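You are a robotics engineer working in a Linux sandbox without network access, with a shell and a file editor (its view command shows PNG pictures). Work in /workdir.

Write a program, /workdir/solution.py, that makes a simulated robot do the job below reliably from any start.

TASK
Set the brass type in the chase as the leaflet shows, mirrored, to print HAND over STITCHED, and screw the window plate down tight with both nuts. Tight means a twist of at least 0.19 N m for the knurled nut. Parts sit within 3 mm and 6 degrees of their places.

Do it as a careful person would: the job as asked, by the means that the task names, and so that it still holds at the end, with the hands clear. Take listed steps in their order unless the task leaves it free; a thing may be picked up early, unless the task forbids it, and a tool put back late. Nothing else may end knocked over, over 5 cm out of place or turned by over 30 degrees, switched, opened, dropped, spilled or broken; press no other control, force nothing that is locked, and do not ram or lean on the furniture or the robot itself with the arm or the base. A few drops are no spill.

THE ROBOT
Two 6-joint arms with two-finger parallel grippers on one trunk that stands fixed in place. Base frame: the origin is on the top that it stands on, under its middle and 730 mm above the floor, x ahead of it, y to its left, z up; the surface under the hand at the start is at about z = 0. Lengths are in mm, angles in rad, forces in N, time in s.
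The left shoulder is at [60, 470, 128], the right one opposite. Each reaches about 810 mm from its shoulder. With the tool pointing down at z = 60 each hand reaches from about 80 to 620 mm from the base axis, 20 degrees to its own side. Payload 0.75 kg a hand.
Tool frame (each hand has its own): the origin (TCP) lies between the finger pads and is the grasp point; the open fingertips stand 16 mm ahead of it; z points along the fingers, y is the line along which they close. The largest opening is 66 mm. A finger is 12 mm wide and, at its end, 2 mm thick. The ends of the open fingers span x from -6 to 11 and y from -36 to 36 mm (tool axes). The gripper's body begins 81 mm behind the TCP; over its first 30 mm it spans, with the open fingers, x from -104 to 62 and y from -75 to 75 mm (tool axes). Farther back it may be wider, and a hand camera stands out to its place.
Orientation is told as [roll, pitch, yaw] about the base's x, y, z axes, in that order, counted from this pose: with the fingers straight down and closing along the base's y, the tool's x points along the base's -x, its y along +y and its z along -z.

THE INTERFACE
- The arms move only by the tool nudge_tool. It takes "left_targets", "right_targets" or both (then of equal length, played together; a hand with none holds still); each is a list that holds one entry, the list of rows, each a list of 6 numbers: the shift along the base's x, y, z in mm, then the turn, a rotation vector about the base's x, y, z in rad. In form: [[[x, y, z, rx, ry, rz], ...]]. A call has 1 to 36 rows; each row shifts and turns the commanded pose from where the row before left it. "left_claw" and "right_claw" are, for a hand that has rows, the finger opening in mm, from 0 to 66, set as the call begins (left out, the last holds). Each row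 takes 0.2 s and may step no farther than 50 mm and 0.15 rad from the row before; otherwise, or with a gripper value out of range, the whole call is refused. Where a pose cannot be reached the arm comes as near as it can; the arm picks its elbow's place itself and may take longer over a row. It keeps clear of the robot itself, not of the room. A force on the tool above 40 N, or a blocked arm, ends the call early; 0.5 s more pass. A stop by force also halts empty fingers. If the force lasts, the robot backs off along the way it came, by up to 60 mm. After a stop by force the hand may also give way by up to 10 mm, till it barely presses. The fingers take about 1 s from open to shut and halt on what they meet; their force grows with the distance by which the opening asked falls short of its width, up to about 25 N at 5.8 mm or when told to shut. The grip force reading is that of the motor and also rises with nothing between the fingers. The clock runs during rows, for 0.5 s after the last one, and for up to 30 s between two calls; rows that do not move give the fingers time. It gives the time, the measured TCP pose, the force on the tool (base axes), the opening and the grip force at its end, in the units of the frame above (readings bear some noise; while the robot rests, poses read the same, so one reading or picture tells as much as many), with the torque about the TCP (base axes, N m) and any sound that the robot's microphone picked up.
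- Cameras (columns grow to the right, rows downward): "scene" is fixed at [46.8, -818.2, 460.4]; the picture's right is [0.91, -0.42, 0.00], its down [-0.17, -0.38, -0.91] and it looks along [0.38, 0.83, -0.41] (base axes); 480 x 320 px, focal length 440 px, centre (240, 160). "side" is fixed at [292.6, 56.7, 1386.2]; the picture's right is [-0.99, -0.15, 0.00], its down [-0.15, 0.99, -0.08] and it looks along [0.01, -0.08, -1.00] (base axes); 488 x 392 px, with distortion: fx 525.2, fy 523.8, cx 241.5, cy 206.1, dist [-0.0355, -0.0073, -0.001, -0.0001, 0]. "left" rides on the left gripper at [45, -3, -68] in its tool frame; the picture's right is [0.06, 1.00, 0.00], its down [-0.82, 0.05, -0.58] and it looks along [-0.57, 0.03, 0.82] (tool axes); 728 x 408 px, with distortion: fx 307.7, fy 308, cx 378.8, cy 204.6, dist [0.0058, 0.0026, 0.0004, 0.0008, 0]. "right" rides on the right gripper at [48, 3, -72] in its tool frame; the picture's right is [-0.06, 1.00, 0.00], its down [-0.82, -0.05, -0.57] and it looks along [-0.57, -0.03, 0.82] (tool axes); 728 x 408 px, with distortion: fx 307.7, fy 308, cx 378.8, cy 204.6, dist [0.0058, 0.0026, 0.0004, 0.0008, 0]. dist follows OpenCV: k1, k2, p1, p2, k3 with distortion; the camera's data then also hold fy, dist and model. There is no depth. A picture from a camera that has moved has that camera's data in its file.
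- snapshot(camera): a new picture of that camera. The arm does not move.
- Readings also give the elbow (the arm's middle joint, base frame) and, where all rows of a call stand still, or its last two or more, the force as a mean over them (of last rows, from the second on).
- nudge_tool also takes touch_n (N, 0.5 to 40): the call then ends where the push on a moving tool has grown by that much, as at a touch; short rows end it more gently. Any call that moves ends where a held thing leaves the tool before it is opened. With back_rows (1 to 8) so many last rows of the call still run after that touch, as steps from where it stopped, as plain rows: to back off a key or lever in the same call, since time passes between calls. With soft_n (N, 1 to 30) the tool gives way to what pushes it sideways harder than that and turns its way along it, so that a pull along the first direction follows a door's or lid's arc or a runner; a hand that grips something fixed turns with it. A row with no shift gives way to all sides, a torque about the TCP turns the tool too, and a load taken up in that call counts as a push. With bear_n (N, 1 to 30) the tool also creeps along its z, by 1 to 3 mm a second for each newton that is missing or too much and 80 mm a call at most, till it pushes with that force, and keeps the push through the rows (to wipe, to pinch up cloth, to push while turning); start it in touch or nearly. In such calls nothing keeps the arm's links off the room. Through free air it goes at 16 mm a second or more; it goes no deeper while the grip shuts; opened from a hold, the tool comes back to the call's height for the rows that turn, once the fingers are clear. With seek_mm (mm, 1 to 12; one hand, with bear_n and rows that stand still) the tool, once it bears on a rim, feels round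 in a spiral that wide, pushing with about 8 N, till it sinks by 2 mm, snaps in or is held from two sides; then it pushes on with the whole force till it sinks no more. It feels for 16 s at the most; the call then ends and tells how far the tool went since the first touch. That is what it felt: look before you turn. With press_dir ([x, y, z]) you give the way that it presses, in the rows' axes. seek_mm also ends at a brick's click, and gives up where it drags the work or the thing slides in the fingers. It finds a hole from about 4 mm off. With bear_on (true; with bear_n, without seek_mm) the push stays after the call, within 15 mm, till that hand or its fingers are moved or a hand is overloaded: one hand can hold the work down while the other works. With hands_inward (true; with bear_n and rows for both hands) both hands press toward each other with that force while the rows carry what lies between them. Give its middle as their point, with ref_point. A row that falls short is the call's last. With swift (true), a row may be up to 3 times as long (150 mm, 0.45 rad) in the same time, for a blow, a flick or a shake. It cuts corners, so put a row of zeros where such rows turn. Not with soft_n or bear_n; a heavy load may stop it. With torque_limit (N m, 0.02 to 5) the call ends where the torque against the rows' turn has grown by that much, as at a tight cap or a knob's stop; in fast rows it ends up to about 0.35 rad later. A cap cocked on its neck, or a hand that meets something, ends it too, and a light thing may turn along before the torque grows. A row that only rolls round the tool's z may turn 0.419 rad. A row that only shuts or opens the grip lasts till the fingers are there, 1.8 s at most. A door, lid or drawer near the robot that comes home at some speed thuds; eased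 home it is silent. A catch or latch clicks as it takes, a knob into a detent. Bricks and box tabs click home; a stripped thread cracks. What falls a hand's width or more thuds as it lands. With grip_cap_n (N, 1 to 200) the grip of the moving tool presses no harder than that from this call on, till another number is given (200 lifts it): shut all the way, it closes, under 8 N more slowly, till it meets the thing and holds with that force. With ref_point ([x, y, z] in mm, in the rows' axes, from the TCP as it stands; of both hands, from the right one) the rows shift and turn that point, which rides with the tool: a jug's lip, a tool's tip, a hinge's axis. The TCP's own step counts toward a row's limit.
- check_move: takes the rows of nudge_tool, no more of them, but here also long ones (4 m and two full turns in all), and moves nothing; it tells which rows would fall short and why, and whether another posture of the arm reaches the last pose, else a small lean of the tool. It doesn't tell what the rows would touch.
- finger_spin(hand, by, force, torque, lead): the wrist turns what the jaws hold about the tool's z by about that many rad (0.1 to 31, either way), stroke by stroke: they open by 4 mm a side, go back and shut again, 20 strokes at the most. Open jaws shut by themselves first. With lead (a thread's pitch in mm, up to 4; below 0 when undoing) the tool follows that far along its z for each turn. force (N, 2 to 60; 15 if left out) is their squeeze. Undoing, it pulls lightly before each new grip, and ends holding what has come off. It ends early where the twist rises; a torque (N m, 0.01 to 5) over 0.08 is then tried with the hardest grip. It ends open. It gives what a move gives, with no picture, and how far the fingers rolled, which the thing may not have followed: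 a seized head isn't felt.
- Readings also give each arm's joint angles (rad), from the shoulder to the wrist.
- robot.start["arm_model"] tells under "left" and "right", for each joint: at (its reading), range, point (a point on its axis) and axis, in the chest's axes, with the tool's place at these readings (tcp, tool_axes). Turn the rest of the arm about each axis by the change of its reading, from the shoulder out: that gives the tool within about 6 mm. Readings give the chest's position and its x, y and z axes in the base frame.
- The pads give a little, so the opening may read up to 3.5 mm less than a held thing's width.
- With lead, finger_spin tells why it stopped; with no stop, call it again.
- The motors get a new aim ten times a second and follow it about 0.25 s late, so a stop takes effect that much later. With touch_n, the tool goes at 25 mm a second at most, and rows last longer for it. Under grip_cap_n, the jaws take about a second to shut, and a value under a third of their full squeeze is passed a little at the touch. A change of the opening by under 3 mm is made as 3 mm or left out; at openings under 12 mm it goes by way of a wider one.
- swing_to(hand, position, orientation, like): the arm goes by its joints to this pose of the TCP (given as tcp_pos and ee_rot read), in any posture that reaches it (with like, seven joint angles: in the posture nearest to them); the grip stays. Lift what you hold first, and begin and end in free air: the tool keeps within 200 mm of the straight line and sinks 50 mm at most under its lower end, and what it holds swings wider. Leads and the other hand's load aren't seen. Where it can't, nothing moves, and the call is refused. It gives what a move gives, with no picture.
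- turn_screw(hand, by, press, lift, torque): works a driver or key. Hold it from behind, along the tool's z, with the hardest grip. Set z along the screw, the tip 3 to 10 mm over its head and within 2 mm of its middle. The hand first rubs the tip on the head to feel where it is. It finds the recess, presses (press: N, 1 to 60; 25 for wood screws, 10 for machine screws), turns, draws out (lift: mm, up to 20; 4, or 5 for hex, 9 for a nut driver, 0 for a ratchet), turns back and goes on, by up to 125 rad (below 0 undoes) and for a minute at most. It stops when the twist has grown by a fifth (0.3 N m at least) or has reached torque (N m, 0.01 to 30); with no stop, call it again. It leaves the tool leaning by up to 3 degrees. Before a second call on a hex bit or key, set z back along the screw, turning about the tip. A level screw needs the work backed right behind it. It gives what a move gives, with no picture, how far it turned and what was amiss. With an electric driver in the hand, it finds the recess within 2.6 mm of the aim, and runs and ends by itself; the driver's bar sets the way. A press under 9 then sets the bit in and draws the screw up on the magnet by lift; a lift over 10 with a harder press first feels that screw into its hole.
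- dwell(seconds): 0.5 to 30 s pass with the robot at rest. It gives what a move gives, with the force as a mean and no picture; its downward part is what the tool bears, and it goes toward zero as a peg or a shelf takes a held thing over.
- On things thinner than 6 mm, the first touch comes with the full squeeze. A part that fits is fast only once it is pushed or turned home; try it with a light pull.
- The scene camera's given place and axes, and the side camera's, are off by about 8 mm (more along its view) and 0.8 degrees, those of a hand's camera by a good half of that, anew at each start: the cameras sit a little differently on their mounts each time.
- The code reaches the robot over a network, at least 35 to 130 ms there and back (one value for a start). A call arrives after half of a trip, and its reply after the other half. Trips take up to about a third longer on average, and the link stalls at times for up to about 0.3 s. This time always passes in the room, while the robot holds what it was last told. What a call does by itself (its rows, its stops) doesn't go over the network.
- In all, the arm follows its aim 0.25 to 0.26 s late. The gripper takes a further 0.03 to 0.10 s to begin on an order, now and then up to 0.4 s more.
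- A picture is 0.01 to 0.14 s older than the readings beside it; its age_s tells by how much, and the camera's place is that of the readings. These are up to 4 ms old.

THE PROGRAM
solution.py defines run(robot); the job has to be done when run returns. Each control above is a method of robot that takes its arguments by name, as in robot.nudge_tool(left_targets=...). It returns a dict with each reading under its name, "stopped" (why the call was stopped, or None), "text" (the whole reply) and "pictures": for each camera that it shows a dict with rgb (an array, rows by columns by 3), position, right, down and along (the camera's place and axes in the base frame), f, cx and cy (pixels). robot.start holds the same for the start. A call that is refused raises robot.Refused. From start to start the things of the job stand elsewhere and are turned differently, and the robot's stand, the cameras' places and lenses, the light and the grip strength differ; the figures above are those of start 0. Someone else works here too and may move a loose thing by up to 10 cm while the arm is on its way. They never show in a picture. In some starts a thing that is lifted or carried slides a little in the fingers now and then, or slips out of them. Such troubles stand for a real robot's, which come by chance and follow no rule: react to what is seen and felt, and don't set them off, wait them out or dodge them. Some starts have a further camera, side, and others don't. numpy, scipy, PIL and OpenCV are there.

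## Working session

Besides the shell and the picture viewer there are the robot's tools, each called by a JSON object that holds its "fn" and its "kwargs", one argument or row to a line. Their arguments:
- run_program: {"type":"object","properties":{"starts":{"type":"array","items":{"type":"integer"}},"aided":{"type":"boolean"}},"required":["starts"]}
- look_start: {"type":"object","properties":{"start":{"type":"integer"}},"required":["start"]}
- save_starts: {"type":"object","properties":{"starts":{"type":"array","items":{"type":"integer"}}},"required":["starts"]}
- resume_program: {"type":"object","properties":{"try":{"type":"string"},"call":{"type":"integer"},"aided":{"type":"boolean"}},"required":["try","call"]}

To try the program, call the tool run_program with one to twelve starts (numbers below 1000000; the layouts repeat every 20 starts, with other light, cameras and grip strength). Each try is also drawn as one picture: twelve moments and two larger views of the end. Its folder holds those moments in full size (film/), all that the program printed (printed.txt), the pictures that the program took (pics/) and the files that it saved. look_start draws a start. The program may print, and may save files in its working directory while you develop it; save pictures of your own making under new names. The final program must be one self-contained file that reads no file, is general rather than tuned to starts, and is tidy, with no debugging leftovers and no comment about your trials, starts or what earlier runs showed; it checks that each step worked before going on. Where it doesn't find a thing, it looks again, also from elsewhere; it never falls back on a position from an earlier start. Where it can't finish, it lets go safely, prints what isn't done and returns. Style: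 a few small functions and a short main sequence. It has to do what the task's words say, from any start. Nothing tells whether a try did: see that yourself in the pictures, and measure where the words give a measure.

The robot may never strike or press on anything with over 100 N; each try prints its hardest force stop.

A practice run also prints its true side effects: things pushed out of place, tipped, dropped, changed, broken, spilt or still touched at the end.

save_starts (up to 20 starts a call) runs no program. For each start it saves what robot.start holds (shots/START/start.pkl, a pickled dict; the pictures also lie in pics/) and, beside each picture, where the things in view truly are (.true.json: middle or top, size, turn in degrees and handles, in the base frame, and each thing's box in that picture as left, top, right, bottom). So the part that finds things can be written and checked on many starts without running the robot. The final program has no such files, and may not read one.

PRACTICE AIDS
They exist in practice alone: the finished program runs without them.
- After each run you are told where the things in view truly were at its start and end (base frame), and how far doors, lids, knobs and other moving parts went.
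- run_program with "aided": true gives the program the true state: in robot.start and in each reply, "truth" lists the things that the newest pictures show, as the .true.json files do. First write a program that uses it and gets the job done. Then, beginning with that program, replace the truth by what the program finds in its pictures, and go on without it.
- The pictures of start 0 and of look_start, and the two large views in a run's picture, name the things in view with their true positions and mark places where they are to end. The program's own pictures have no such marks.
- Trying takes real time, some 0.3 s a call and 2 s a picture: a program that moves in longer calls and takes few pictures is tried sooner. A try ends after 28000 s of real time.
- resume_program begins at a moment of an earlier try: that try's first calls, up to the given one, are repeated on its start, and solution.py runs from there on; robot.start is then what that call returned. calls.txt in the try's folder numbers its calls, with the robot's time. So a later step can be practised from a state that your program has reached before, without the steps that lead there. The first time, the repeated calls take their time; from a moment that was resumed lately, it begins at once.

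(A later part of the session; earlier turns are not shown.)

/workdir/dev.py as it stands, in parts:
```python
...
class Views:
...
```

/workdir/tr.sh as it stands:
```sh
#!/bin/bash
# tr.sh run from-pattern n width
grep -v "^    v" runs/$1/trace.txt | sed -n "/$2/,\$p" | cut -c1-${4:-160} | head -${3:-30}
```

```bash
cd /workdir && cat src/e_find.py; cut -c1-160 src/c_parts.py | tail -75; cat log.py mkres.py x8.py
```

```text
# ---------------------------------------------------------------- finding things

LOOSE = np.array([10, 10, 10, 0.05, 0.05, 0.15])


def find_mount(view, opening):
    """The camera's true pose in the hand's frame, from the fingers in its picture, and how well they fit."""
    shape = finger_shape(opening)
    local, normals, _ = expected_edges(view, shape, view.hand, [])
    shifts = grid(np.arange(-16, 17.0), np.arange(-12, 13.0), np.arange(-21, 22, 1.5))
    pixels = view.project(apply(view.hand, local + shifts[:, None]))
    light = cv2.GaussianBlur(np.log(view.rgb.mean(2) + 10), (0, 0), 1.5)
    score = np.minimum(sample(light, pixels + 3 * normals) - sample(light, pixels - 3 * normals), 0.5).mean(1)
    guess = view.hand @ shift(*shifts[score.argmax()])
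    hand, share, _ = fit(view, shape, guess, [5, 5, 5, 0.003, 0.003, 0.003], spans=(6, 4, 2, 2))
    return inv(hand) @ view.pose, share


def resting_faces():
    """Each way that a block can rest: its name, the outline of the bright face on top, and its pose under that."""
    faces = [(name, rings, shift(z=-FACE)) for name, rings in GLYPHS.items() if rings]
    faces.append((BLANK, [BODY], shift(z=-body_top(BLANK))))
    for name in (UNREAD, BLANK):
        top = body_top(name)
        half = np.array([[0, 9.8], [5.2, 9.8], [5.2, 6.95], [top, 6.95]]) - (10, 0)
        faces.append((name, [np.vstack([half * (1, -1), half[::-1]])], shift(-10, 0, -7.35) @ turn(Y * PI / 2)))
        droop = turn(X * (PI / 2 + np.arctan(2.9 / (top - 5.2))))
        faces.append((name, [box(-7.35, 7.35, -top / 2, top / 2)], droop @ shift(0, -7.5, -top / 2)))
    return faces + [(UNREAD, [FOOT], turn(X * PI))]


def face_templates():
    """Small pictures, a pixel to the millimetre, of each face at each turn, and the area in which each counts."""
    poses, pictures, areas = [], [], []
    for name, rings, pose in resting_faces():
        for angle in np.arange(36) * PI / 18:
            corners = [((ring @ rot(Z * angle)[:2, :2].T + 15) * 4 * 16 + 24).round().astype(np.int32) for ring in rings]
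            face = cv2.fillPoly(np.zeros((124, 124), np.uint8), corners, 255, cv2.LINE_8, 4)
            area = cv2.dilate(face, cv2.getStructuringElement(cv2.MORPH_ELLIPSE, (23, 23)))
            poses.append((name, turn(Z * angle) @ pose))
            pictures.append(cv2.resize(cv2.GaussianBlur(face, (0, 0), 1.5), (31, 31), interpolation=cv2.INTER_AREA))
            areas.append(cv2.resize(area, (31, 31), interpolation=cv2.INTER_AREA) > 127)
    pictures, areas = (np.reshape(a, (len(poses), -1)).astype(np.float32) for a in (pictures, areas))
    pictures -= (pictures * areas).sum(1, keepdims=True) / areas.sum(1, keepdims=True)
    return poses, unit(pictures * areas), areas


FACE_POSES, FACE_PICTURES, FACE_AREAS = face_templates()


def brass_spots(view):
    """The picture's brightness in brass, and the middles of the bright patches."""
    red, blue = view.rgb[..., 0], view.rgb[..., 2]
    brass = np.maximum(red - blue, 0) * red / 150
    peaks = cv2.dilate(brass, np.ones((17, 17), np.uint8))
    bright = (brass > 0.55 * peaks) & (peaks > 25) & (blue < 0.85 * red) & (view.hidden == 0)
    _, _, stats, middles = cv2.connectedComponentsWithStats(bright.astype(np.uint8))
    ground = view.on_level(middles, 30)
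    distance = norm(ground - view.eye)
    slant = (ground - view.eye) @ view.pose[:3, 2] / distance
    area = stats[:, 4] * distance ** 3 * slant ** 3 / view.focal.prod() / (view.eye[2] - 30)
    keep = (area > 15) & (area < 750) & (distance < max(1.7 * (view.eye[2] - 30), 220))
    return brass, middles[keep][np.argsort(-area[keep])]


def block_guesses(view, brass, spot):
    """Names and poses of the blocks whose top face looks most like the patch, best first."""
    offsets, guesses = grid(np.arange(-3, 4.0), np.arange(-3, 4.0))[:, ::-1], []
    for level in (17, 30, 43):
        middle = view.on_level(spot, level)
        patch = sample(brass, view.project(middle + grid(np.arange(-18, 19), np.arange(-18, 19), [0])[:, [1, 0, 2]]))
        windows = np.lib.stride_tricks.sliding_window_view(np.sqrt(patch + 5).reshape(37, 37), (31, 31)).reshape(49, -1)
        spread = windows ** 2 @ FACE_AREAS.T - (windows @ FACE_AREAS.T) ** 2 / FACE_AREAS.sum(1)
        match = windows @ FACE_PICTURES.T / np.sqrt(np.maximum(spread, 1))
        for k in np.argsort(-match.max(0))[:24]:
            name, pose = FACE_POSES[k]
            guesses.append((match[:, k].max(), name, shift(*middle + np.r_[offsets[match[:, k].argmax()], 0]) @ pose))
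    guesses.sort(key=lambda guess: -guess[0])
    chosen = []
    for match, name, pose in guesses:
        if match > max(0.6, guesses[0][0] - 0.15) and not any(name == n and alike(name, pose, p) for _, n, p in chosen):
            chosen.append((match, name, pose))
    return chosen[:5]


def alike(name, a, b):
    """Whether a block is turned about the same way in both poses."""
    along_row = a[:3, 0] @ b[:3, 0]
    return a[:3, 2] @ b[:3, 2] > 0.8 and (abs(along_row) if name in HALF_WAY_ROUND else along_row) > 0.8


def find_blocks(view, wanted):
    """The blocks in the picture, as far as wanted says so of their places."""
    brass, spots = brass_spots(view)
    found = []
    for spot in spots:
        known = cast(view.eye, view.rays([spot]), [(SHAPES[thing.name], thing.pose) for thing in found])[1][0]
        if known == GROUND and wanted(view.on_level(spot, 30)):
            results = []
            for match, name, guess in block_guesses(view, brass, spot):
                pose, share, count = fit(view, SHAPES[name], guess, LOOSE)
                if share > 0.55 and count > 40:
                    results.append(Thing(name, pose, (share + match) / 2, view))
            found += sorted(results, key=lambda thing: -thing.quality)[:1]
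    return [way_round(view, thing) if thing.name == "S" else thing for thing in found]


def way_round(view, thing):
    """An S is not quite the same upside down: the way round in which its outline fits more evenly."""
    def misfit(guess):
        pose = fit(view, FACE_OF_S, guess, [3, 3, 3, .02, .02, .1], spans=(2, 2, 2))[0]
        local, normals, channel = expected_edges(view, FACE_OF_S, pose, [])
        if not len(local):
            return 1
        offset = find_edges(view, view.project(apply(pose, local)), normals, channel, 2)[0]
        return np.minimum((offset - np.median(offset)) ** 2, 1).mean()

    return thing._replace(pose=min(thing.pose, thing.pose @ turn(Z * PI), key=misfit))


def dark_spots(view):
    """The picture's brightness as it sets a nut off from the mat, where it is grey, and the small black patches."""
    scale, spots = view.focal[0] / (view.eye[2] - 10), []
    light = cv2.GaussianBlur(-view.rgb @ CHANNELS[DARK].astype(np.float32), (0, 0), 1)
    around = cv2.morphologyEx(light, cv2.MORPH_CLOSE, np.ones((int(45 * scale),) * 2, np.uint8))
    red, green, blue = cv2.split(cv2.GaussianBlur(view.rgb, (0, 0), 1))
    grey = (red < 1.2 * blue + 4) & ((green < 1.15 * red + 3) | (light < 0.33 * around))
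    grey = np.float32(grey & (around > 20) & (view.hidden == 0))
    for level in (0.68, 0.45, 0.3):
        black = grey * (light < level * around)
        density = cv2.GaussianBlur(black, (0, 0), 7 * scale)
        peaks = (density > 0.22) & (density == cv2.dilate(density, np.ones((int(25 * scale),) * 2, np.uint8)))
        spots += [spot for spot in cv2.connectedComponentsWithStats(peaks.astype(np.uint8))[3][1:]
                  if view.shows(spot + circle(11 * scale)).all() and sample(black, spot + circle(24 * scale)).mean() < 0.35
                  and all(norm(spot - other) > 1.5 * scale for other in spots)]
    return light, grey, np.reshape(spots, (-1, 2))


def find_nuts(view, wanted):
    """The nuts in the picture, flat, leaning or on edge: grey within their outline, and darker all round than beyond."""
    light, grey, spots = dark_spots(view)
    results, found, even = [], [], copy.copy(view)
    even.rgb = 70 * np.log1p(view.rgb / 15)  # shadows weigh less
    for middle in filter(wanted, view.on_level(spots, 15)):
        for yaw, tilt in [(0, 0), *grid(np.arange(6) * PI / 3, [0.8]), *grid(np.arange(6) * PI / 6, [PI / 2])]:
            guess = upright(*middle, yaw) @ turn(Y * tilt)
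            pose, share, _ = fit(even, SHAPES[NUT], guess, [10, 10, 10, .2, .2, .2], spans=(5, 3, 2))
            if share > 0.5 and -40 < pose[2, 3] < 70:
                nut = Thing(NUT, pose @ turn(X * PI * (pose[2, 2] < 0)), 0, view)
                ring = outline(view.silhouette(nut), 0, 1.0)
                ring, step = ring[:, :2], ring[:, 3:5] @ [[0, 2], [-2, 0]] * view.focal[0] / norm(middle - view.eye)
                inside, outside = sample(light, ring + step), sample(light, ring - step)
                contrast = ((outside > 1.25 * inside) & view.shows(ring)).mean()
                dark = np.percentile(inside, 30) < min(0.6 * np.median(outside), 36)
                if dark and sample(grey, ring + 1.5 * step).mean() > 0.75:
                    results.append(nut._replace(quality=(share + 2 * contrast) / 3 + 0.03 * stands(nut)))
    for nut in sorted(results, key=lambda nut: -nut.quality):
        if nut.quality > 0.8 and all(apart(nut, other) > 20 for other in found):
            found.append(nut)
    return found


def find_flat(views, shape):
    """The chase or the plate, by its outline against the mat: its pose and how well it fits."""
    spots = grid(np.arange(-140, 141, 2), np.arange(-140, 141, 2), [-5000])
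    solid = np.float32(cast(Z * 5000, unit(spots), [(shape, np.eye(4))])[1] != GROUND).reshape(141, 141)
    rim = cv2.dilate(solid, np.ones((11, 11), np.uint8)) - solid
    pattern = rim / rim.sum() - solid / solid.sum()
    turned = {angle: cv2.warpAffine(pattern, cv2.getRotationMatrix2D((70, 70), np.degrees(angle), 1), (141, 141))
              for angle in np.arange(45) * PI / 45}
    table, guesses = grid(np.arange(-40, 700, 2), np.arange(-500, 500, 2), [30]).reshape(370, 500, 3), []
    for view in views:
        mat = view.mat(table).astype(np.float32)
        for angle, pattern in turned.items():
            _, score, _, (column, row) = cv2.minMaxLoc(cv2.matchTemplate(mat, pattern, cv2.TM_CCORR))
            guesses.append((score, view, upright(*table[row + 70, column + 70], angle)))
    guesses.sort(key=lambda guess: -guess[0])
    results = [locate(view, shape, guess @ turn(Z * half), 12) for _, view, guess in guesses[:4] for half in (0, PI)]
    return max(results, key=lambda result: result[1] * result[2])[:2]


def locate(view, shape, guess, reach, others=()):
    """Fit a long, level shape that lies within reach of the guess."""
    spread, step = [reach] * 3 + [.01 + reach / 500] * 3, min(3, reach / 4)
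    if reach <= 2:
        return fit(view, shape, guess, spread, others, (3, 2, 2))
    guesses = search(view, shape, guess, (reach, reach, min(reach, 12)), step, np.r_[-1, 0, 1] * step / 70, others)
    results = [fit(view, shape, guess, spread, others, (6, 4, 3)) for guess in guesses[:1 + 3 * (reach > 12)]]
    return fit(view, shape, max(results, key=lambda result: result[1] * result[2])[0], spread, others, (3, 2, 2))


def chase_shape(count):
    """The chase with so many parts: x to the right, y away from the red stripe, the origin amid its top."""
    walls = [box(-117.6, -60.9, -38, 38), box(60.9, 117.6, -38, 38), box(-60.9, 60.9, -38, -28.6),
             box(-60.9, 60.9, -7.2, 7.2), box(-60.9, 60.9, 28.6, 38)]
    prisms = [(wall, -5, 0, STEEL, PIT) for wall in walls] + [(box(-117.6, 117.6, -38, 38), -15, -5, PIT, PIT)]
    shape = Shape(prisms, 2.0, 0.6 * (count > len(TYPE))).mark(outline(box(-50, 50, -36.5, -32.2), 0.1, 2.0), RED)
    shape.edges = shape.edges[shape.edges[:, 2] == 0]
    for name, seat in zip(PARTS[:count], SEATS):
        shape.add(MOUNTED[name], seat[:3, 3])
    if count == len(TYPE):  # only what shows both with the plate and without it
        shape.edges = shape.edges[(abs(shape.edges[:, :2]) > (117, 37)).any(1)]
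    shape.marks = shape.marks[abs(shape.marks[:, 0]) < 70]
    return shape


def plate_shape(sides):
    """The window plate, with the axes of the chase and the origin in the middle of its underside."""
    bars = [box(-113, -60.6, -28.8, 28.8), box(60.6, 113, -28.8, 28.8), box(-60.6, 60.6, -28.8, -25.5),
            box(-60.6, 60.6, -10.4, 10.4), box(-60.6, 60.6, 25.5, 28.8)]
    shape = Shape([(bar, 0, 3, ALLOY, sides) for bar in bars], 2.0)
    for x in (-STUD, STUD):
        shape.mark(outline(circle(3.65, x)[::-1], 3, 1.0), LIGHT)
    return shape


def nut_shape(top, sides):
    """A knurled nut, the origin in its middle."""
    shape = Shape([(circle(12.65, corners=32), -4.4, 4.4, top, sides)], 1.2, 0.4)
    return shape.mark(outline(circle(3.5)[::-1], 4.4, 1), LIGHT).mark(outline(circle(3.5), -4.4, 1), LIGHT, -1)


def finger_shape(opening):
    """The edges of the two fingers in the hand's frame."""
    shape = Shape([], 1.0)
    for side in (-1, 1):
        outer, tip, heel, inner = finger_corners(opening, side)
        for a, b in ((outer, tip), (tip, heel), (heel, inner)):
            shape.mark(along(b, a, 1.5) if side > 0 else along(a, b, 1.5), LIGHT)
    return shape


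def finger_corners(opening, side):
    """A finger's outline as the hand's camera sees it."""
    return np.array([[-12.2, 9.9, 2.8], [-8.9, 0.1, -16], [1.3, -0.1, -15.45], [12.4, 3.0, 14.5]]) * [1, side, 1] \
        + Y * side * opening / 2


# Polished sides mirror what is around them, so the parts look different when loose and when mounted.
SHAPES = {**{name: block_shape(name) for name in [*GLYPHS, UNREAD]}, NUT: nut_shape(BLACK, BLACK), PLATE: plate_shape(GROUND)}
MOUNTED = {**{name: block_shape(name, 1.021) for name in GLYPHS}, NUT: nut_shape(BLACK, STEEL), PLATE: plate_shape(STEEL)}
HELD = {**SHAPES, NUT: nut_shape(JET, BLACK)}
FACE_OF_S = Shape([], 1.0).mark(outline(GLYPHS["S"][0], FACE, 0.5), LIGHT)
CHASES = [chase_shape(count) for count in range(len(PARTS) + 1)]


def corners(thing):
    return apply(thing.pose, SHAPES[thing.name].edges[:, :3])


def middle_of(thing):
    return apply(thing.pose, Z * {NUT: 0, PLATE: 1.5}.get(thing.name, 10))


def stands(thing):
    return thing.pose[2, 2] > 0.92


def on_rim(thing):
    return thing.name == NUT and abs(thing.pose[2, 2]) < 0.3


def turned_over(thing):
    return thing._replace(pose=thing.pose @ turn(X * PI))


import pickle as _pk, time as _time, sys as _sys, traceback as _tb
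np.set_printoptions(precision=1, suppress=True, linewidth=190)
READS,  LOG, _S = [], [], dict(t=0, calls=0)
import builtins as _bi
_F = []
def print(*a, **k):
    if not _F: _F.append(open("trace.txt", "w"))
    _bi.print(*a, file=_F[0], flush=True)
    if str(a[0]).startswith(("END", "Not done", "The type", "RESULT")): _bi.print(*a)
def d6(a, b):
    m = inv(a) @ b
    return np.r_[m[:3, 3], np.degrees(rotvec(m))]
def _p(t): return "%s%s %s %.2f" % (t.name, "" if stands(t) else "~%.1f" % t.pose[2, 2], np.r_[middle_of(t), np.degrees(heading(t.pose))].round().astype(int), t.quality)
def _logged_look(self):
    reply = self.robot.snapshot(camera=self.hand)
    pic, t = reply["pictures"][self.hand], reply.get("truth") or []
    t = t["things"] if isinstance(t, dict) else t
    if _S["bench"].count >= 16 and _S.get("truth"):
        for x in t:
            if "plate" in x["name"] or "nut" in x["name"]: print("        TRUE", *[v for k, v in x.items() if k != "box"])
    v = self.view(pic).hide_fingers(self.opening)
    f = _sys._getframe(1)
    while f.f_code.co_name in ("watch_held", "watch_chase", "w", "hover"): f = f.f_back
    LOG.append(dict(pic={**pic, "rgb": None}, snap=len(LOG) + _S.get("cal", 0), hand=v.hand, mount=self.mount, op=self.opening, h=self.hand, tag=f.f_code.co_name, t=self.reply["time"],
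                    chase=_S["bench"].chase, count=_S["bench"].count, truth=t, held=self.held and (self.held.thing.name, self.held.hold)))
    v.n = len(LOG) - 1
    return v
Arm.look = _logged_look
_read = Arm.read
def _logged_read(self, reply):
    _S["t"] = reply["time"]; _S["calls"] += 1; _read(self, reply)
    if hasattr(self, "aim") and any(w in reply["text"] for w in ("short", "reach", "near")): print("   TEXT", _S["t"], reply["stopped"], [l[:300] for l in reply["text"].split("\n") if any(w in l for w in ("short", "reach", "near"))])
    if any(w in reply["text"] for w in ("crack", "thud", "sound", "heard", "click")): print("   SOUND", _S["t"], [l[:200] for l in reply["text"].split("\n") if any(w in l for w in ("crack", "thud", "sound", "heard", "click"))])
    if _time.time() - _T0 > globals().get("CAP", 3700) and not _S.get("cut"): _S["cut"] = 1; raise Unfinished("DEV TIME CAP")
    if hasattr(self, "aim"): READS.append((reply["time"], self.hand, self.joints, self.solve(self.aim, self.joints), reply[self.hand + "_wrist_force"], reply[self.hand + "_moment"], self.forward(self.joints)[1], self.opening, _sys._getframe(2).f_code.co_name))
Arm.read = _logged_read
_binit = Bench.__init__
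def _init(self, robot):
    _S["bench"] = self; _binit(self, robot)
Bench.__init__ = _init
def _wrap(name, before=None, after=None, space=None):
    space = space or globals()
    f = space[name] if isinstance(space, dict) else getattr(space, name)
    def w(*a, **k):
        if before: print(before(*a, **k))
        r = f(*a, **k)
        if after:
            t = after(r, *a, **k)
            if t: print(t)
        return r
    if isinstance(space, dict): space[name] = w
    else: setattr(space, name, w)
def _state(b):
    return dict(chase=b.chase, count=b.count, things=[t._replace(view=None)[:3] for t in b.things], free=b.free, green=b.green, mounts=[a.mount for a in b.arms], t=_S["t"], n=len(LOG))
STATES = []
def _mount(b):
    name = PARTS[b.count]; _S["seat"] = SEATS[b.count]; STATES.append(_state(b))
    return "== %s %d  t=%.0f view %d real %.0f cpu %.0f" % (name, b.count, _S["t"], len(LOG), _time.time() - _T0, _time.process_time())
_wrap("mount", _mount)
_wrap("survey", None, lambda r, b: "survey chase %s free %d\n  " % (None if b.chase is None else d6(np.eye(4), b.chase), b.free.sum()) + "\n  ".join(map(_p, b.things)), Bench)
_wrap("search_for", lambda b, n, near: "  SEARCH %s near %s view %d" % (n, near, len(LOG)), None, Bench)
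_wrap("sight", None, lambda r, b, h, g: "  sight v%d %s -> %s" % (len(LOG) - 1, _p(h), r and _p(r)))
_wrap("choose_grip", None, lambda r, b, t, *a: None if r else "  NO GRIP " + _p(t))
_wrap("pick", lambda b, g: "  pick %s skew %.1f cost %.2f direct %d lean %s op %.0f x %s z %s" % (g.arm.hand, norm(rotvec(g.skew)), g.cost, g.direct, g.lean and round(g.lean, 2), g.opening, *((g.thing.pose @ g.hold)[:3, [0, 2]].T * 10)),
      lambda r, b, g: "   held v%d op %.1f off %s" % (len(LOG) - 1, g.arm.opening, d6(g.hold, g.arm.held.hold)))
_wrap("put_aside", None, lambda r, b: "  ASIDE v%d %s" % (len(LOG) - 1, _p(b.things[-1])))
_fit = fit
def fit(*a, **k):
    r = _fit(*a, **k); _S["fitpose"] = r[0]; _S["q"] = _S.get("q", [])[-3:] + [r[1:]]; return r
_wrap("watch_chase", None, lambda r, b, reach, o=(): "    v%d %s q %.2f %.2f/%d C %s F %s" % (len(LOG) - 1, b.arm.held and d6(b.chase @ _S["seat"], b.arm.held.thing.pose), b.arm.held.thing.quality if b.arm.held else 0, *_S["q"][-1], d6(np.eye(4), b.chase)[[0, 1, 2, 5]], np.array(b.arm.reply[b.arm.hand + "_wrist_force"]).round().astype(int)))
_wrap("in_place", None, lambda r, b: "   IN PLACE %s %s q %.2f/%d" % (r, d6(b.chase @ _S["seat"], _S["fitpose"]), *_S["q"][-1]))
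def _roll(r, a, angle, *k, **kk):
    f = _sys._getframe(2).f_code.co_name; _S.setdefault("tw", [])
    if f == "tighten": _S["tw"].append("%.2f:%.2f" % (a.winding(), a.reply[a.hand + "_moment"][2]))
    if r: return "     ROLL STOP %s %.2f j6 %.2f op %.1f %s" % (f, angle, a.joints[5], a.opening, r[:70])
    if f == "screw_down": return "     stroke op %.1f" % a.opening
_wrap("roll", None, _roll, Arm)
def _tight(r, a, tw):
    t, _S["tw"] = _S["tw"], []
    return "     TIGHTEN %.2f %s op %.1f %s" % (np.mean(sorted(tw + [0] * 3)[-3:]), tight(tw), a.opening, " ".join(t[-8:]))
_wrap("tighten", None, _tight)
_wrap("surround_nut", None, lambda r, b, s, h, a=0: "   NUT v%d h %.1f -> %.1f fit %s q %.2f/%d hand %s" % (len(LOG) - 1, h, r, d6(b.chase @ s, _S["fitpose"]), *_S["q"][-1], d6(b.chase @ s, b.arm.pose)))
_wrap("regain", lambda b: "   TROUBLE %s" % (_sys._getframe(2).f_locals.get("trouble") or _sys._getframe(3).f_locals.get("trouble")))
_wrap("calibrate", None, lambda r, a: _S.update(cal=_S.get("cal", 0) + 1), Arm)
_wrap("find_chase", lambda b: "  FIND CHASE", None, Bench)
_T0 = _time.time()
_run = run
def run(robot):
    try: globals().get("main", _run)(robot)
    except Exception: print("END", _tb.format_exc())
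    finally:
        import resource
        print("END t=%.0f calls %d views %d real %.0f cpu %.0f mem %.0f" % (_S["t"], _S["calls"], len(LOG), _time.time() - _T0, _time.process_time(), resource.getrusage(0).ru_maxrss / 1e3))
        _pk.dump(LOG, open("log.pkl", "wb")); _pk.dump(READS, open("reads.pkl", "wb")); _pk.dump(STATES + [_state(_S["bench"])], open("states.pkl", "wb"))
# mkres.py run start idx -> res.py : restore(robot) gives the bench as at states[idx] of that run
import sys,pickle,base64,zlib,glob
run,start,idx=sys.argv[1],int(sys.argv[2]),int(sys.argv[3])
s=pickle.load(open(f'shots/{start}/start.pkl','rb'))
s['pictures']={h:{k:v for k,v in s['pictures'][h].items() if k!='rgb'} for h in ('left','right')}
st=pickle.load(open(glob.glob(f'runs/{run}*/states.pkl')[0],'rb'))[idx]
blob=base64.b64encode(zlib.compress(pickle.dumps((s,st)))).decode()
open('res.py','w').write(f'''

def restore(robot):
    import base64, zlib
    s, st = _pk.loads(zlib.decompress(base64.b64decode("{blob}")))
    class Proxy:
        start = s
    bench = Bench(Proxy)
    for arm, m in zip(bench.arms, st["mounts"]):
        arm.robot, arm.mount = robot, m
        arm.read(robot.start)
    bench.chase, bench.count, bench.free, bench.green = st["chase"], st["count"], st["free"], st["green"]
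    bench.things = [Thing(*t) for t in st["things"]]
    bench.surveys = 1
    for arm in bench.arms:
        if norm(arm.pose[:3, 3] - (230, 380 * arm.side, 250)) > 30: bench.arm = arm
        arm.swing(shift(z=10) @ arm.pose)
    bench.arm = bench.arm or bench.arms[0]
    print("restored", bench.count, bench.arm.hand, [_p(t) for t in bench.things])
    return bench
''')
print(st['count'],st['t'],[t[0] for t in st['things']])


def main(robot):
    bench = Bench(robot); prepare(bench); arm = bench.arms[0]; bench.use(arm); _S["seat"] = SEATS[0]
    c = bench.chase
    arm.travel(c @ shift(-45, 18, 70), 0); watch_chase(bench, 33); c = bench.chase
    arm.go(c @ shift(-45, 18, 25)); watch_chase(bench, 8); c = bench.chase
    arm.go(c @ shift(-45, 18, 11), pace=4)
    arm.push(c @ shift(-135, 18, 11), pace=6)
    arm.go(shift(z=60) @ arm.pose); bench.use(None)
```

```bash
cd /workdir && ./tr.sh 035_start8 "== plate" 14 220; echo ----; ./tr.sh 035_start16 "== plate" 40 200; echo ----; ./tr.sh 033_start11 "== plate" 30 200; echo ---; ./tr.sh 030_start1 "== plate" 30 200; cat sl.py
```

```text
== plate 16  t=1057 view 273 real 1889 cpu 146
  sight v273 plate [142  18  29  93] 0.68 -> plate [143  31  29  82] 0.73
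  pick left skew 0.0 cost 0.07 direct 1 lean None op 66 x [-1.4 -9.9  0.1] z [-0.6  0.2 10. ]
   held v277 op 57.2 off [ 0.9  0.1  0.5 -1.1  0.6  0.4]
   TROUBLE stopped in row 3 (left hand): the held thing left the tool; the commanded pose is now the measured one
  sight v279 plate [254  26  16 -93] 0.00 -> None
  SEARCH ['plate'] near [253.7  26.3  16.5] view 280
survey chase [249.2  35.8  25.   13.8 -11.2 -92.2] free 222
  nut [116 231  11  -7] 1.01
  nut [ 133 -291   30    6] 1.00
  SEARCH ['plate'] near [253.7  26.3  16.5] view 300
   TROUBLE the chase was not found
  SEARCH ['plate'] near [248.4  35.8  27.6] view 320
survey chase [243.2  23.   22.1   6.3  -8.9 -86.4] free 225
----
== plate 16  t=880 view 226 real 1578 cpu 99
  sight v226 plate [275  67  27  90] 0.83 -> plate [260  58  24  87] 0.89
  pick left skew 0.0 cost 0.90 direct 1 lean None op 66 x [-0.6 -9.6  2.9] z [-0.3  2.9  9.6]
   held v230 op 57.6 off [ 0.1 -0.   0.7 -0.2  0.1 -0.1]
  ASIDE v256 plate [256  53  25 -93] 1.00
  sight v257 plate [256  53  25 -93] 1.00 -> plate [262  55  25 -93] 0.90
  pick left skew 0.0 cost 0.63 direct 1 lean None op 66 x [-0.7 -9.5  2.9] z [-0.3  2.9  9.6]
   held v260 op 57.6 off [-0.1 -0.1 -1.7  0.1  0.1 -0.1]
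   TROUBLE the chase is not where it was
  FIND CHASE
   TROUBLE stopped in row 5 (left hand): the held thing left the tool; the commanded pose is now the measured one
  sight v263 plate [ 410  142   16 -108] 0.00 -> None
  SEARCH ['plate'] near [409.6 141.8  16.5] view 264
survey chase [ 440.7   30.6   23.     5.6    0.4 -107.9] free 223
  nut [251 398  24  -1] 1.00
  nut~0.1 [213  41   2 -30] 0.97
  plate [423 169  22  -1] 0.56
  sight v284 plate [423 169  22  -1] 0.56 -> plate [392 157  29  -3] 0.63
  pick left skew 0.0 cost 0.81 direct 1 lean None op 66 x [9.3 0.4 3.7] z [-3.7  2.8  8.9]
   held v288 op 57.6 off [ 1.1  0.4  2.4 -0.9  0.1  0.1]
   IN PLACE True [ 0.9 -0.2  0.   0.8  0.3  0. ] q 0.76/220
== nut 17  t=1148 view 294 real 2229 cpu 137
  sight v294 nut [251 398  24  -1] 1.00 -> nut [245 390  23  -3] 0.98
  pick left skew 0.0 cost 3.14 direct 0 lean None op 40 x [-5.5 -8.4 -0.5] z [ 0.  -0.6 10. ]
   held v299 op 24.4 off [ 1.  -0.  -1.  -0.3 -0.5 -0.4]
  ASIDE v300 nut [320   0  19  90] 1.00
  sight v301 nut [320   0  19  90] 1.00 -> nut [316  -5  18 128] 0.99
  pick right skew 0.0 cost 0.33 direct 1 lean None op 40 x [-1.4  9.9 -0.6] z [-1.3  0.4  9.9]
   held v304 op 24.0 off [-1.9  0.1  0.5 -0.7 -0.6 -0.2]
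   NUT v311 h 6.3 -> 6.0 fit [-0.3  0.7  5.9 -0.3 -0.  -0. ] q 0.78/99 hand [ 0.4 -0.2 16.   0.2  0.3  0. ]
     stroke op 25.6
   NUT v312 h 5.1 -> 5.2 fit [-0.5  0.3  5.1 -0.6  0.  -0. ] q 0.78/101 hand [-1.  -0.  16.8  0.1  0.1 -0.1]
     stroke op 25.2
   NUT v313 h 4.3 -> 4.4 fit [-0.5  0.4  4.3 -0.3  0.3 -0. ] q 0.77/98 hand [-0.1 -0.6 16.2 -0.1  0.2 -0. ]
     stroke op 24.4
   NUT v314 h 3.5 -> 3.5 fit [-0.6  0.5  3.5 -0.3  0.4 -0. ] q 0.73/97 hand [-0.2 -0.7 17.8 -0.2  0.1 -0.2]
     stroke op 24.4
   NUT v315 h 2.6 -> 2.6 fit [-0.7  0.4  2.5 -0.2  0.3 -0. ] q 0.78/105 hand [-0.1 -0.3 17.1 -0.2  0.1  0. ]
     stroke op 24.4
   NUT v317 h 1.7 -> 0.8 fit [ 0.6  0.6  0.8 -0.2  0.5 -0. ] q 0.79/99 hand [ 3.1  1.2 19.2 -0.6  0.3  0.1]
----
== plate 16  t=1208 view 271 real 1932 cpu 166
  sight v271 plate [158 -18  31 -93] 0.74 -> plate [145 -19  33 -88] 0.84
  pick left skew 0.0 cost 0.02 direct 1 lean None op 66 x [  0.4 -10.    0.5] z [-0.2  0.5 10. ]
   TROUBLE stopped in row 5 (left hand): the held thing left the tool; the commanded pose is now the measured one
  sight v274 plate [143 -21  16 -88] 0.00 -> plate [156 -14  31 -93] 0.85
  pick right skew 0.0 cost 0.16 direct 1 lean None op 66 x [ 0.5 10.  -0.3] z [ 0.1  0.3 10. ]
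   held v277 op 57.4 off [-0.6 -0.1  2.   0.8 -0.1 -0.1]
   IN PLACE True [ 0.8 -0.4 -0.2  0.6  0.3 -0.1] q 0.71/214
== nut 17  t=1263 view 282 real 2020 cpu 173
  sight v282 nut [175 164  18  -4] 1.03 -> nut [168 163  21  -3] 0.98
  pick left skew 0.0 cost 3.07 direct 0 lean None op 40 x [10.  -0.5  0.7] z [-0.7  0.4 10. ]
   held v285 op 24.0 off [ 0.3  0.  -0.3 -0.5 -0.7 -0.1]
  ASIDE v286 nut [340  20  20 -30] 1.00
  sight v287 nut [  85 -167   -3    0] 1.01 -> nut [  83 -166    5    3] 0.99
  pick right skew 0.0 cost 0.19 direct 1 lean None op 40 x [10.   0.5 -0. ] z [ 0.  0. 10.]
   held v290 op 24.8 off [ 0.2 -0.1  0.   1.1 -0.3  0.2]
   NUT v296 h 6.3 -> 1.0 fit [-0.8 -0.2  1.   0.2  1.6 -0. ] q 0.82/115 hand [-0.9 -1.3 11.9  0.2 -0.1 -0.2]
  sight v297 nut~-1.0 [ 253 -110   41  177] 1.00 -> nut~-1.0 [ 257 -109   45  177] 0.91
  pick right skew 0.0 cost 0.87 direct 1 lean None op 40 x [-6.3  4.1 -6.6] z [-5.6  3.5  7.5]
   held v300 op 24.6 off [-0.3 -0.  -3.   1.  -0.6  0.6]
  ASIDE v301 nut~0.0 [ 300 -160   28   89] 1.00
  sight v302 nut [340  20  20 -30] 1.00 -> nut [350  27  18   2] 1.01
  pick right skew 0.0 cost 3.19 direct 0 lean None op 40 x [4.6 8.8 1.3] z [-0.6 -1.1  9.9]
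   held v305 op 24.6 off [-0.4  0.  -2.   0.3 -0.4 -0.1]
  ASIDE v306 nut [ 300 -160   19   60] 1.00
  sight v307 nut [ 300 -160   19   60] 1.00 -> nut~0.0 [ 303 -147   21 -108] 0.92
  sight v308 nut~0.0 [ 303 -147   21 -108] 0.92 -> nut~-0.0 [ 301 -148   24   30] 0.97
  pick right skew 0.0 cost 2.45 direct 1 lean None op 40 x [-10.    0.6  -0. ] z [ 0. -0. 10.]
   held v312 op 24.8 off [-0.3  0.1  1.1 -0.3  0.4  0.3]
  ASIDE v314 nut [ 320 -160   19 -120] 1.00
---
== plate 16  t=683 view 181 real 1233 cpu 78
  sight v181 plate [200  -7  37  91] 0.82 -> plate [197  -7  33  91] 0.78
  pick left cost 0.02 direct 1 lean None op 66 x [  0.1 -10.    0.1] z [ 0.   0.1 10. ]
   held v186 op 57.5 off [ 0.  -0.1  0.7 -0.4 -0.1 -0.4]
   TROUBLE stopped in row 3 (left hand): the held thing left the tool; the commanded pose is now the measured one
  sight v187 plate [290  -8  16 -89] 0.00 -> None
  SEARCH ['plate'] near [289.7  -7.7  16.5] view 188
survey chase [298.4   6.4  34.4   2.7   1.  -90.4] free 164
  nut [115 220   0   0] 1.01
  nut~0.0 [ 234 -351    6  -87] 0.98
  plate [229  10  41  88] 0.69
  sight v208 plate [229  10  41  88] 0.69 -> plate [233  -3  36  90] 0.58
  pick left cost 6.07 direct 1 lean None op 66 x [ -0.1 -10.    0.1] z [-0.8  0.1 10. ]
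   TROUBLE the plate is not where it was
  sight v210 plate [233  -3  36  90] 0.58 -> plate [231   8  35  89] 0.59
  pick right cost 5.52 direct 1 lean None op 66 x [ 0.2 10.   0.5] z [-0.8 -0.4 10. ]
   held v214 op 57.5 off [ 1.1  0.6  1.2 -2.1  0.7  0.4]
   IN PLACE True [-0.5  1.2 -1.   0.4 -0.3 -0.2] q 0.68/167
== nut 17  t=829 view 220 real 1519 cpu 115
  sight v220 nut [115 220   0   0] 1.01 -> nut [116 219   6  -5] 0.98
  pick left cost 3.37 direct 0 lean None op 40 x [-0.8 -9.5 -3.1] z [-0.5 -3.1  9.5]
   held v223 op 24.0 off [ 0.4 -0.1 -1.2 -0.3  0.8 -0.2]
  ASIDE v224 nut [400 -60  19 -30] 1.00
  sight v225 nut [400 -60  19 -30] 1.00 -> nut [402 -49  20  -3] 1.01
  pick right cost 0.15 direct 1 lean None op 40 x [5.5 8.3 0.6] z [-0.2 -0.6 10. ]
   held v229 op 24.8 off [-0.1  0.1  0.  -0.5 -0.   0.1]
   NUT v239 h 6.3 -> 6.6 fit [-0.5  0.4  6.6 -0.   0.7  0. ] q 0.79/102 hand [-0.  -0.5 22.  -0.8  0.4 -0. ]
     stroke op 24.3
   NUT v241 h 5.7 -> 5.8 fit [-0.6  0.4  5.8  0.1  0.7  0. ] q 0.75/95 hand [-0.9 -0.9 16.4 -0.2  0.   0. ]
     stroke op 24.5
from dev import *
import re,sys
for d in sorted(sum((glob.glob('runs/%s_start*'%r) for r in sys.argv[1:]),[])):
    try: T=open(d+'/trace.txt').read().split('\n')
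    except Exception: continue
    cur='';picks=0;out=[]
    for i,l in enumerate(T):
        if l.startswith('=='): cur=l.split('  ')[0]
        if l.startswith('   held'): picks+=1
        if 'TROUBLE' in l and ('left the tool' in l or 'not in the fingers' in l) and not any('NUT v' in m or 'TIGHTEN' in m for m in T[i-2:i]):
            nxt=[m for m in T[i+1:i+4] if 'sight' in m][:1]
            out.append('   %s | prev: %s | %s | %s'%(cur,T[i-1].strip()[:44],l[11:32],nxt and nxt[0][8:90]))
    print(d[5:],'picks',picks,'slips',len(out)); print('\n'.join(out)) if out else None
```

```bash
cd /workdir && cat v2.py dev.py | head -90; ls runs | tail -30 | tr '\n' ' '; grep -n "== plate" runs/035_start{4,18,6,31}/trace.txt
```

```text
from dev import *
import sys
V=Views(sys.argv[1]); idx=eval(sys.argv[2]); cols=int(sys.argv[3]); y1=int(sys.argv[4]) if len(sys.argv)>4 else 408; sc=float(sys.argv[5]) if len(sys.argv)>5 else 1
x0,x1=(int(sys.argv[6]),int(sys.argv[7])) if len(sys.argv)>6 else (0,728)
sheet([label(cv2.resize(show(V[i].rgb)[:y1,x0:x1],None,fx=sc,fy=sc,interpolation=cv2.INTER_AREA if sc<1 else cv2.INTER_CUBIC),f'{i} {V.L[i]["tag"]}') for i in idx],cols)
import glob,pickle,time
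for _f in sorted(glob.glob('/workdir/src/[a-w]_*.py')): exec(compile(open(_f).read(),_f,'exec'))
np.set_printoptions(precision=2,suppress=True,linewidth=190)
def show(im): return np.clip(255*(np.maximum(im[...,::-1],0)/230.)**0.7,0,255).astype(np.uint8)
def draw(v,bodies,box=None,sc=4,others=()):
    if box is None:
        c=v.project(bodies[0][1][:3,3]).astype(int); box=(c[0]-45,c[1]-45,c[0]+45,c[1]+45)
    x0,y0,x1,y1=box; im=cv2.copyMakeBorder(show(v.rgb),300,300,300,300,0)[max(0,y0+300):y1+300,max(0,x0+300):x1+300]
    if im.shape[:2]!=(y1-y0,x1-x0): im=np.zeros((y1-y0,x1-x0,3),np.uint8)
    im=cv2.resize(im,None,fx=sc,fy=sc,interpolation=cv2.INTER_CUBIC)
    for i,(sh,p) in enumerate(bodies):
        l,n,ch=expected_edges(v,sh,p,[b for j,b in enumerate(bodies) if j!=i]+list(others))
        for u,c in zip((v.project(apply(p,l))-[x0,y0]+.5)*sc-.5,ch): cv2.circle(im,tuple((u*16).astype(int)),16 if sc>1.5 else 8,[(255,255,0),(255,0,0),(0,255,255),(0,255,0),(0,0,255)][c],-1,cv2.LINE_AA,4)
    return im
def sheet(ims,cols,out='view/a.png'):
    ims=list(ims);H=max(i.shape[0] for i in ims);W=max(i.shape[1] for i in ims)
    ims=[cv2.copyMakeBorder(i,0,H-i.shape[0],0,W-i.shape[1],0) for i in ims]
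    while len(ims)%cols: ims.append(ims[0]*0)
    cv2.imwrite(out,np.vstack([np.hstack(ims[i:i+cols]) for i in range(0,len(ims),cols)]))
def label(im,t): cv2.putText(im,str(t),(3,14),0,0.5,(255,255,255),3); cv2.putText(im,str(t),(3,14),0,0.5,(0,0,0),1); return im
def read_hand(r,h): return frame(Rotation.from_euler('xyz',r[h+'_ee_rot']).as_matrix(),r[h+'_tcp_pos'])
def old_views(s):
    L=pickle.load(open(f'runs/006_start{s}/log.pkl','rb')); st=L[0]['o']; out=[]; M={}
    given={h:inv(read_hand(st,h))@camera_pose(st['pictures'][h]) for h in HANDS}
    for l in L:
        if l['kind']=='snap' and l['tag']=='op66':
            h=l['h']; p=l['o']['pictures'][h]; M[h],q=find_mount(View(p,camera_pose(p)@inv(given[h]),given[h]),l['rd'][h+'_opening'])
    for l in L:
        if l['kind']=='snap':
            h=l['h']; p=l['o']['pictures'][h]; v=View(p,camera_pose(p)@inv(given[h]),M[h]).hide_fingers(l['rd'][h+'_opening']); v.tag=l['tag']; v.h=h; out.append(v)
    return st,out,M
def tname(n): return '_' if 'blank' in n else '*' if 'loz' in n else n[7].upper()
def d6(a,b):
    m=inv(a)@b; return np.r_[m[:3,3],np.degrees(rotvec(m))]
class Views:
    def __init__(s,run):
        d=(glob.glob(f'/workdir/runs/{run}/') or glob.glob(f'/workdir/runs/{run}*/'))[0]; s.L=pickle.load(open(d+'log.pkl','rb'))
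        s.fs=sorted((f for f in glob.glob(d+'pics/*.png') if not f.split('/')[-1].startswith('000')),key=lambda f:int(f.split('/')[-1].split('_')[0]))
    def __len__(s): return len(s.L)
    def __getitem__(s,i):
        l=s.L[i]; v=View({**l['pic'],'rgb':cv2.imdecode(l['pic']['rgb'],1) if l['pic']['rgb'] is not None else np.ascontiguousarray(cv2.imread(s.fs[l['snap']])[...,::-1])},l['hand'],l['mount']).hide_fingers(l['op']); v.tag=l['tag']; v.h=l['h']; v.op=l['op']; v.l=l; return v
032_start16 032_start2 032_start3 032_start5 032_start7 033_start10 033_start11 033_start12 033_start13 033_start14 033_start15 033_start16 033_start17 033_start2 033_start3 033_start5 033_start7 034_start10 035_start14 035_start15 035_start16 035_start18 035_start27 035_start31 035_start32 035_start33 035_start4 035_start5 035_start6 035_start8 runs/035_start4/trace.txt:266:== plate 16  t=982 view 274 real 1902 cpu 110
runs/035_start18/trace.txt:180:== plate 16  t=584 view 162 real 1035 cpu 67
runs/035_start6/trace.txt:201:== plate 16  t=796 view 202 real 1381 cpu 83
runs/035_start31/trace.txt:190:== plate 16  t=791 view 199 real 1351 cpu 97
```

```bash
cd /workdir && cat > /tmp/s.py <<'E'
from dev import *
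ims=[]
for r,idx in (('035_start8',[273,278,279]),('030_start1',[187,208,210]),('035_start16',[263,284]),('033_start11',[274])):
    V=Views(r)
    for i in idx:
        ims.append(np.clip(V[i].rgb*1.2,0,255).astype(np.uint8))
rows=[np.hstack(ims[k:k+3]) for k in (0,3,6)]
cv2.imwrite('view/a.png',cv2.resize(np.vstack(rows),None,fx=.8,fy=.8,interpolation=cv2.INTER_AREA)[...,::-1])
E
./py /tmp/s.py
```

```text
(no output)
```

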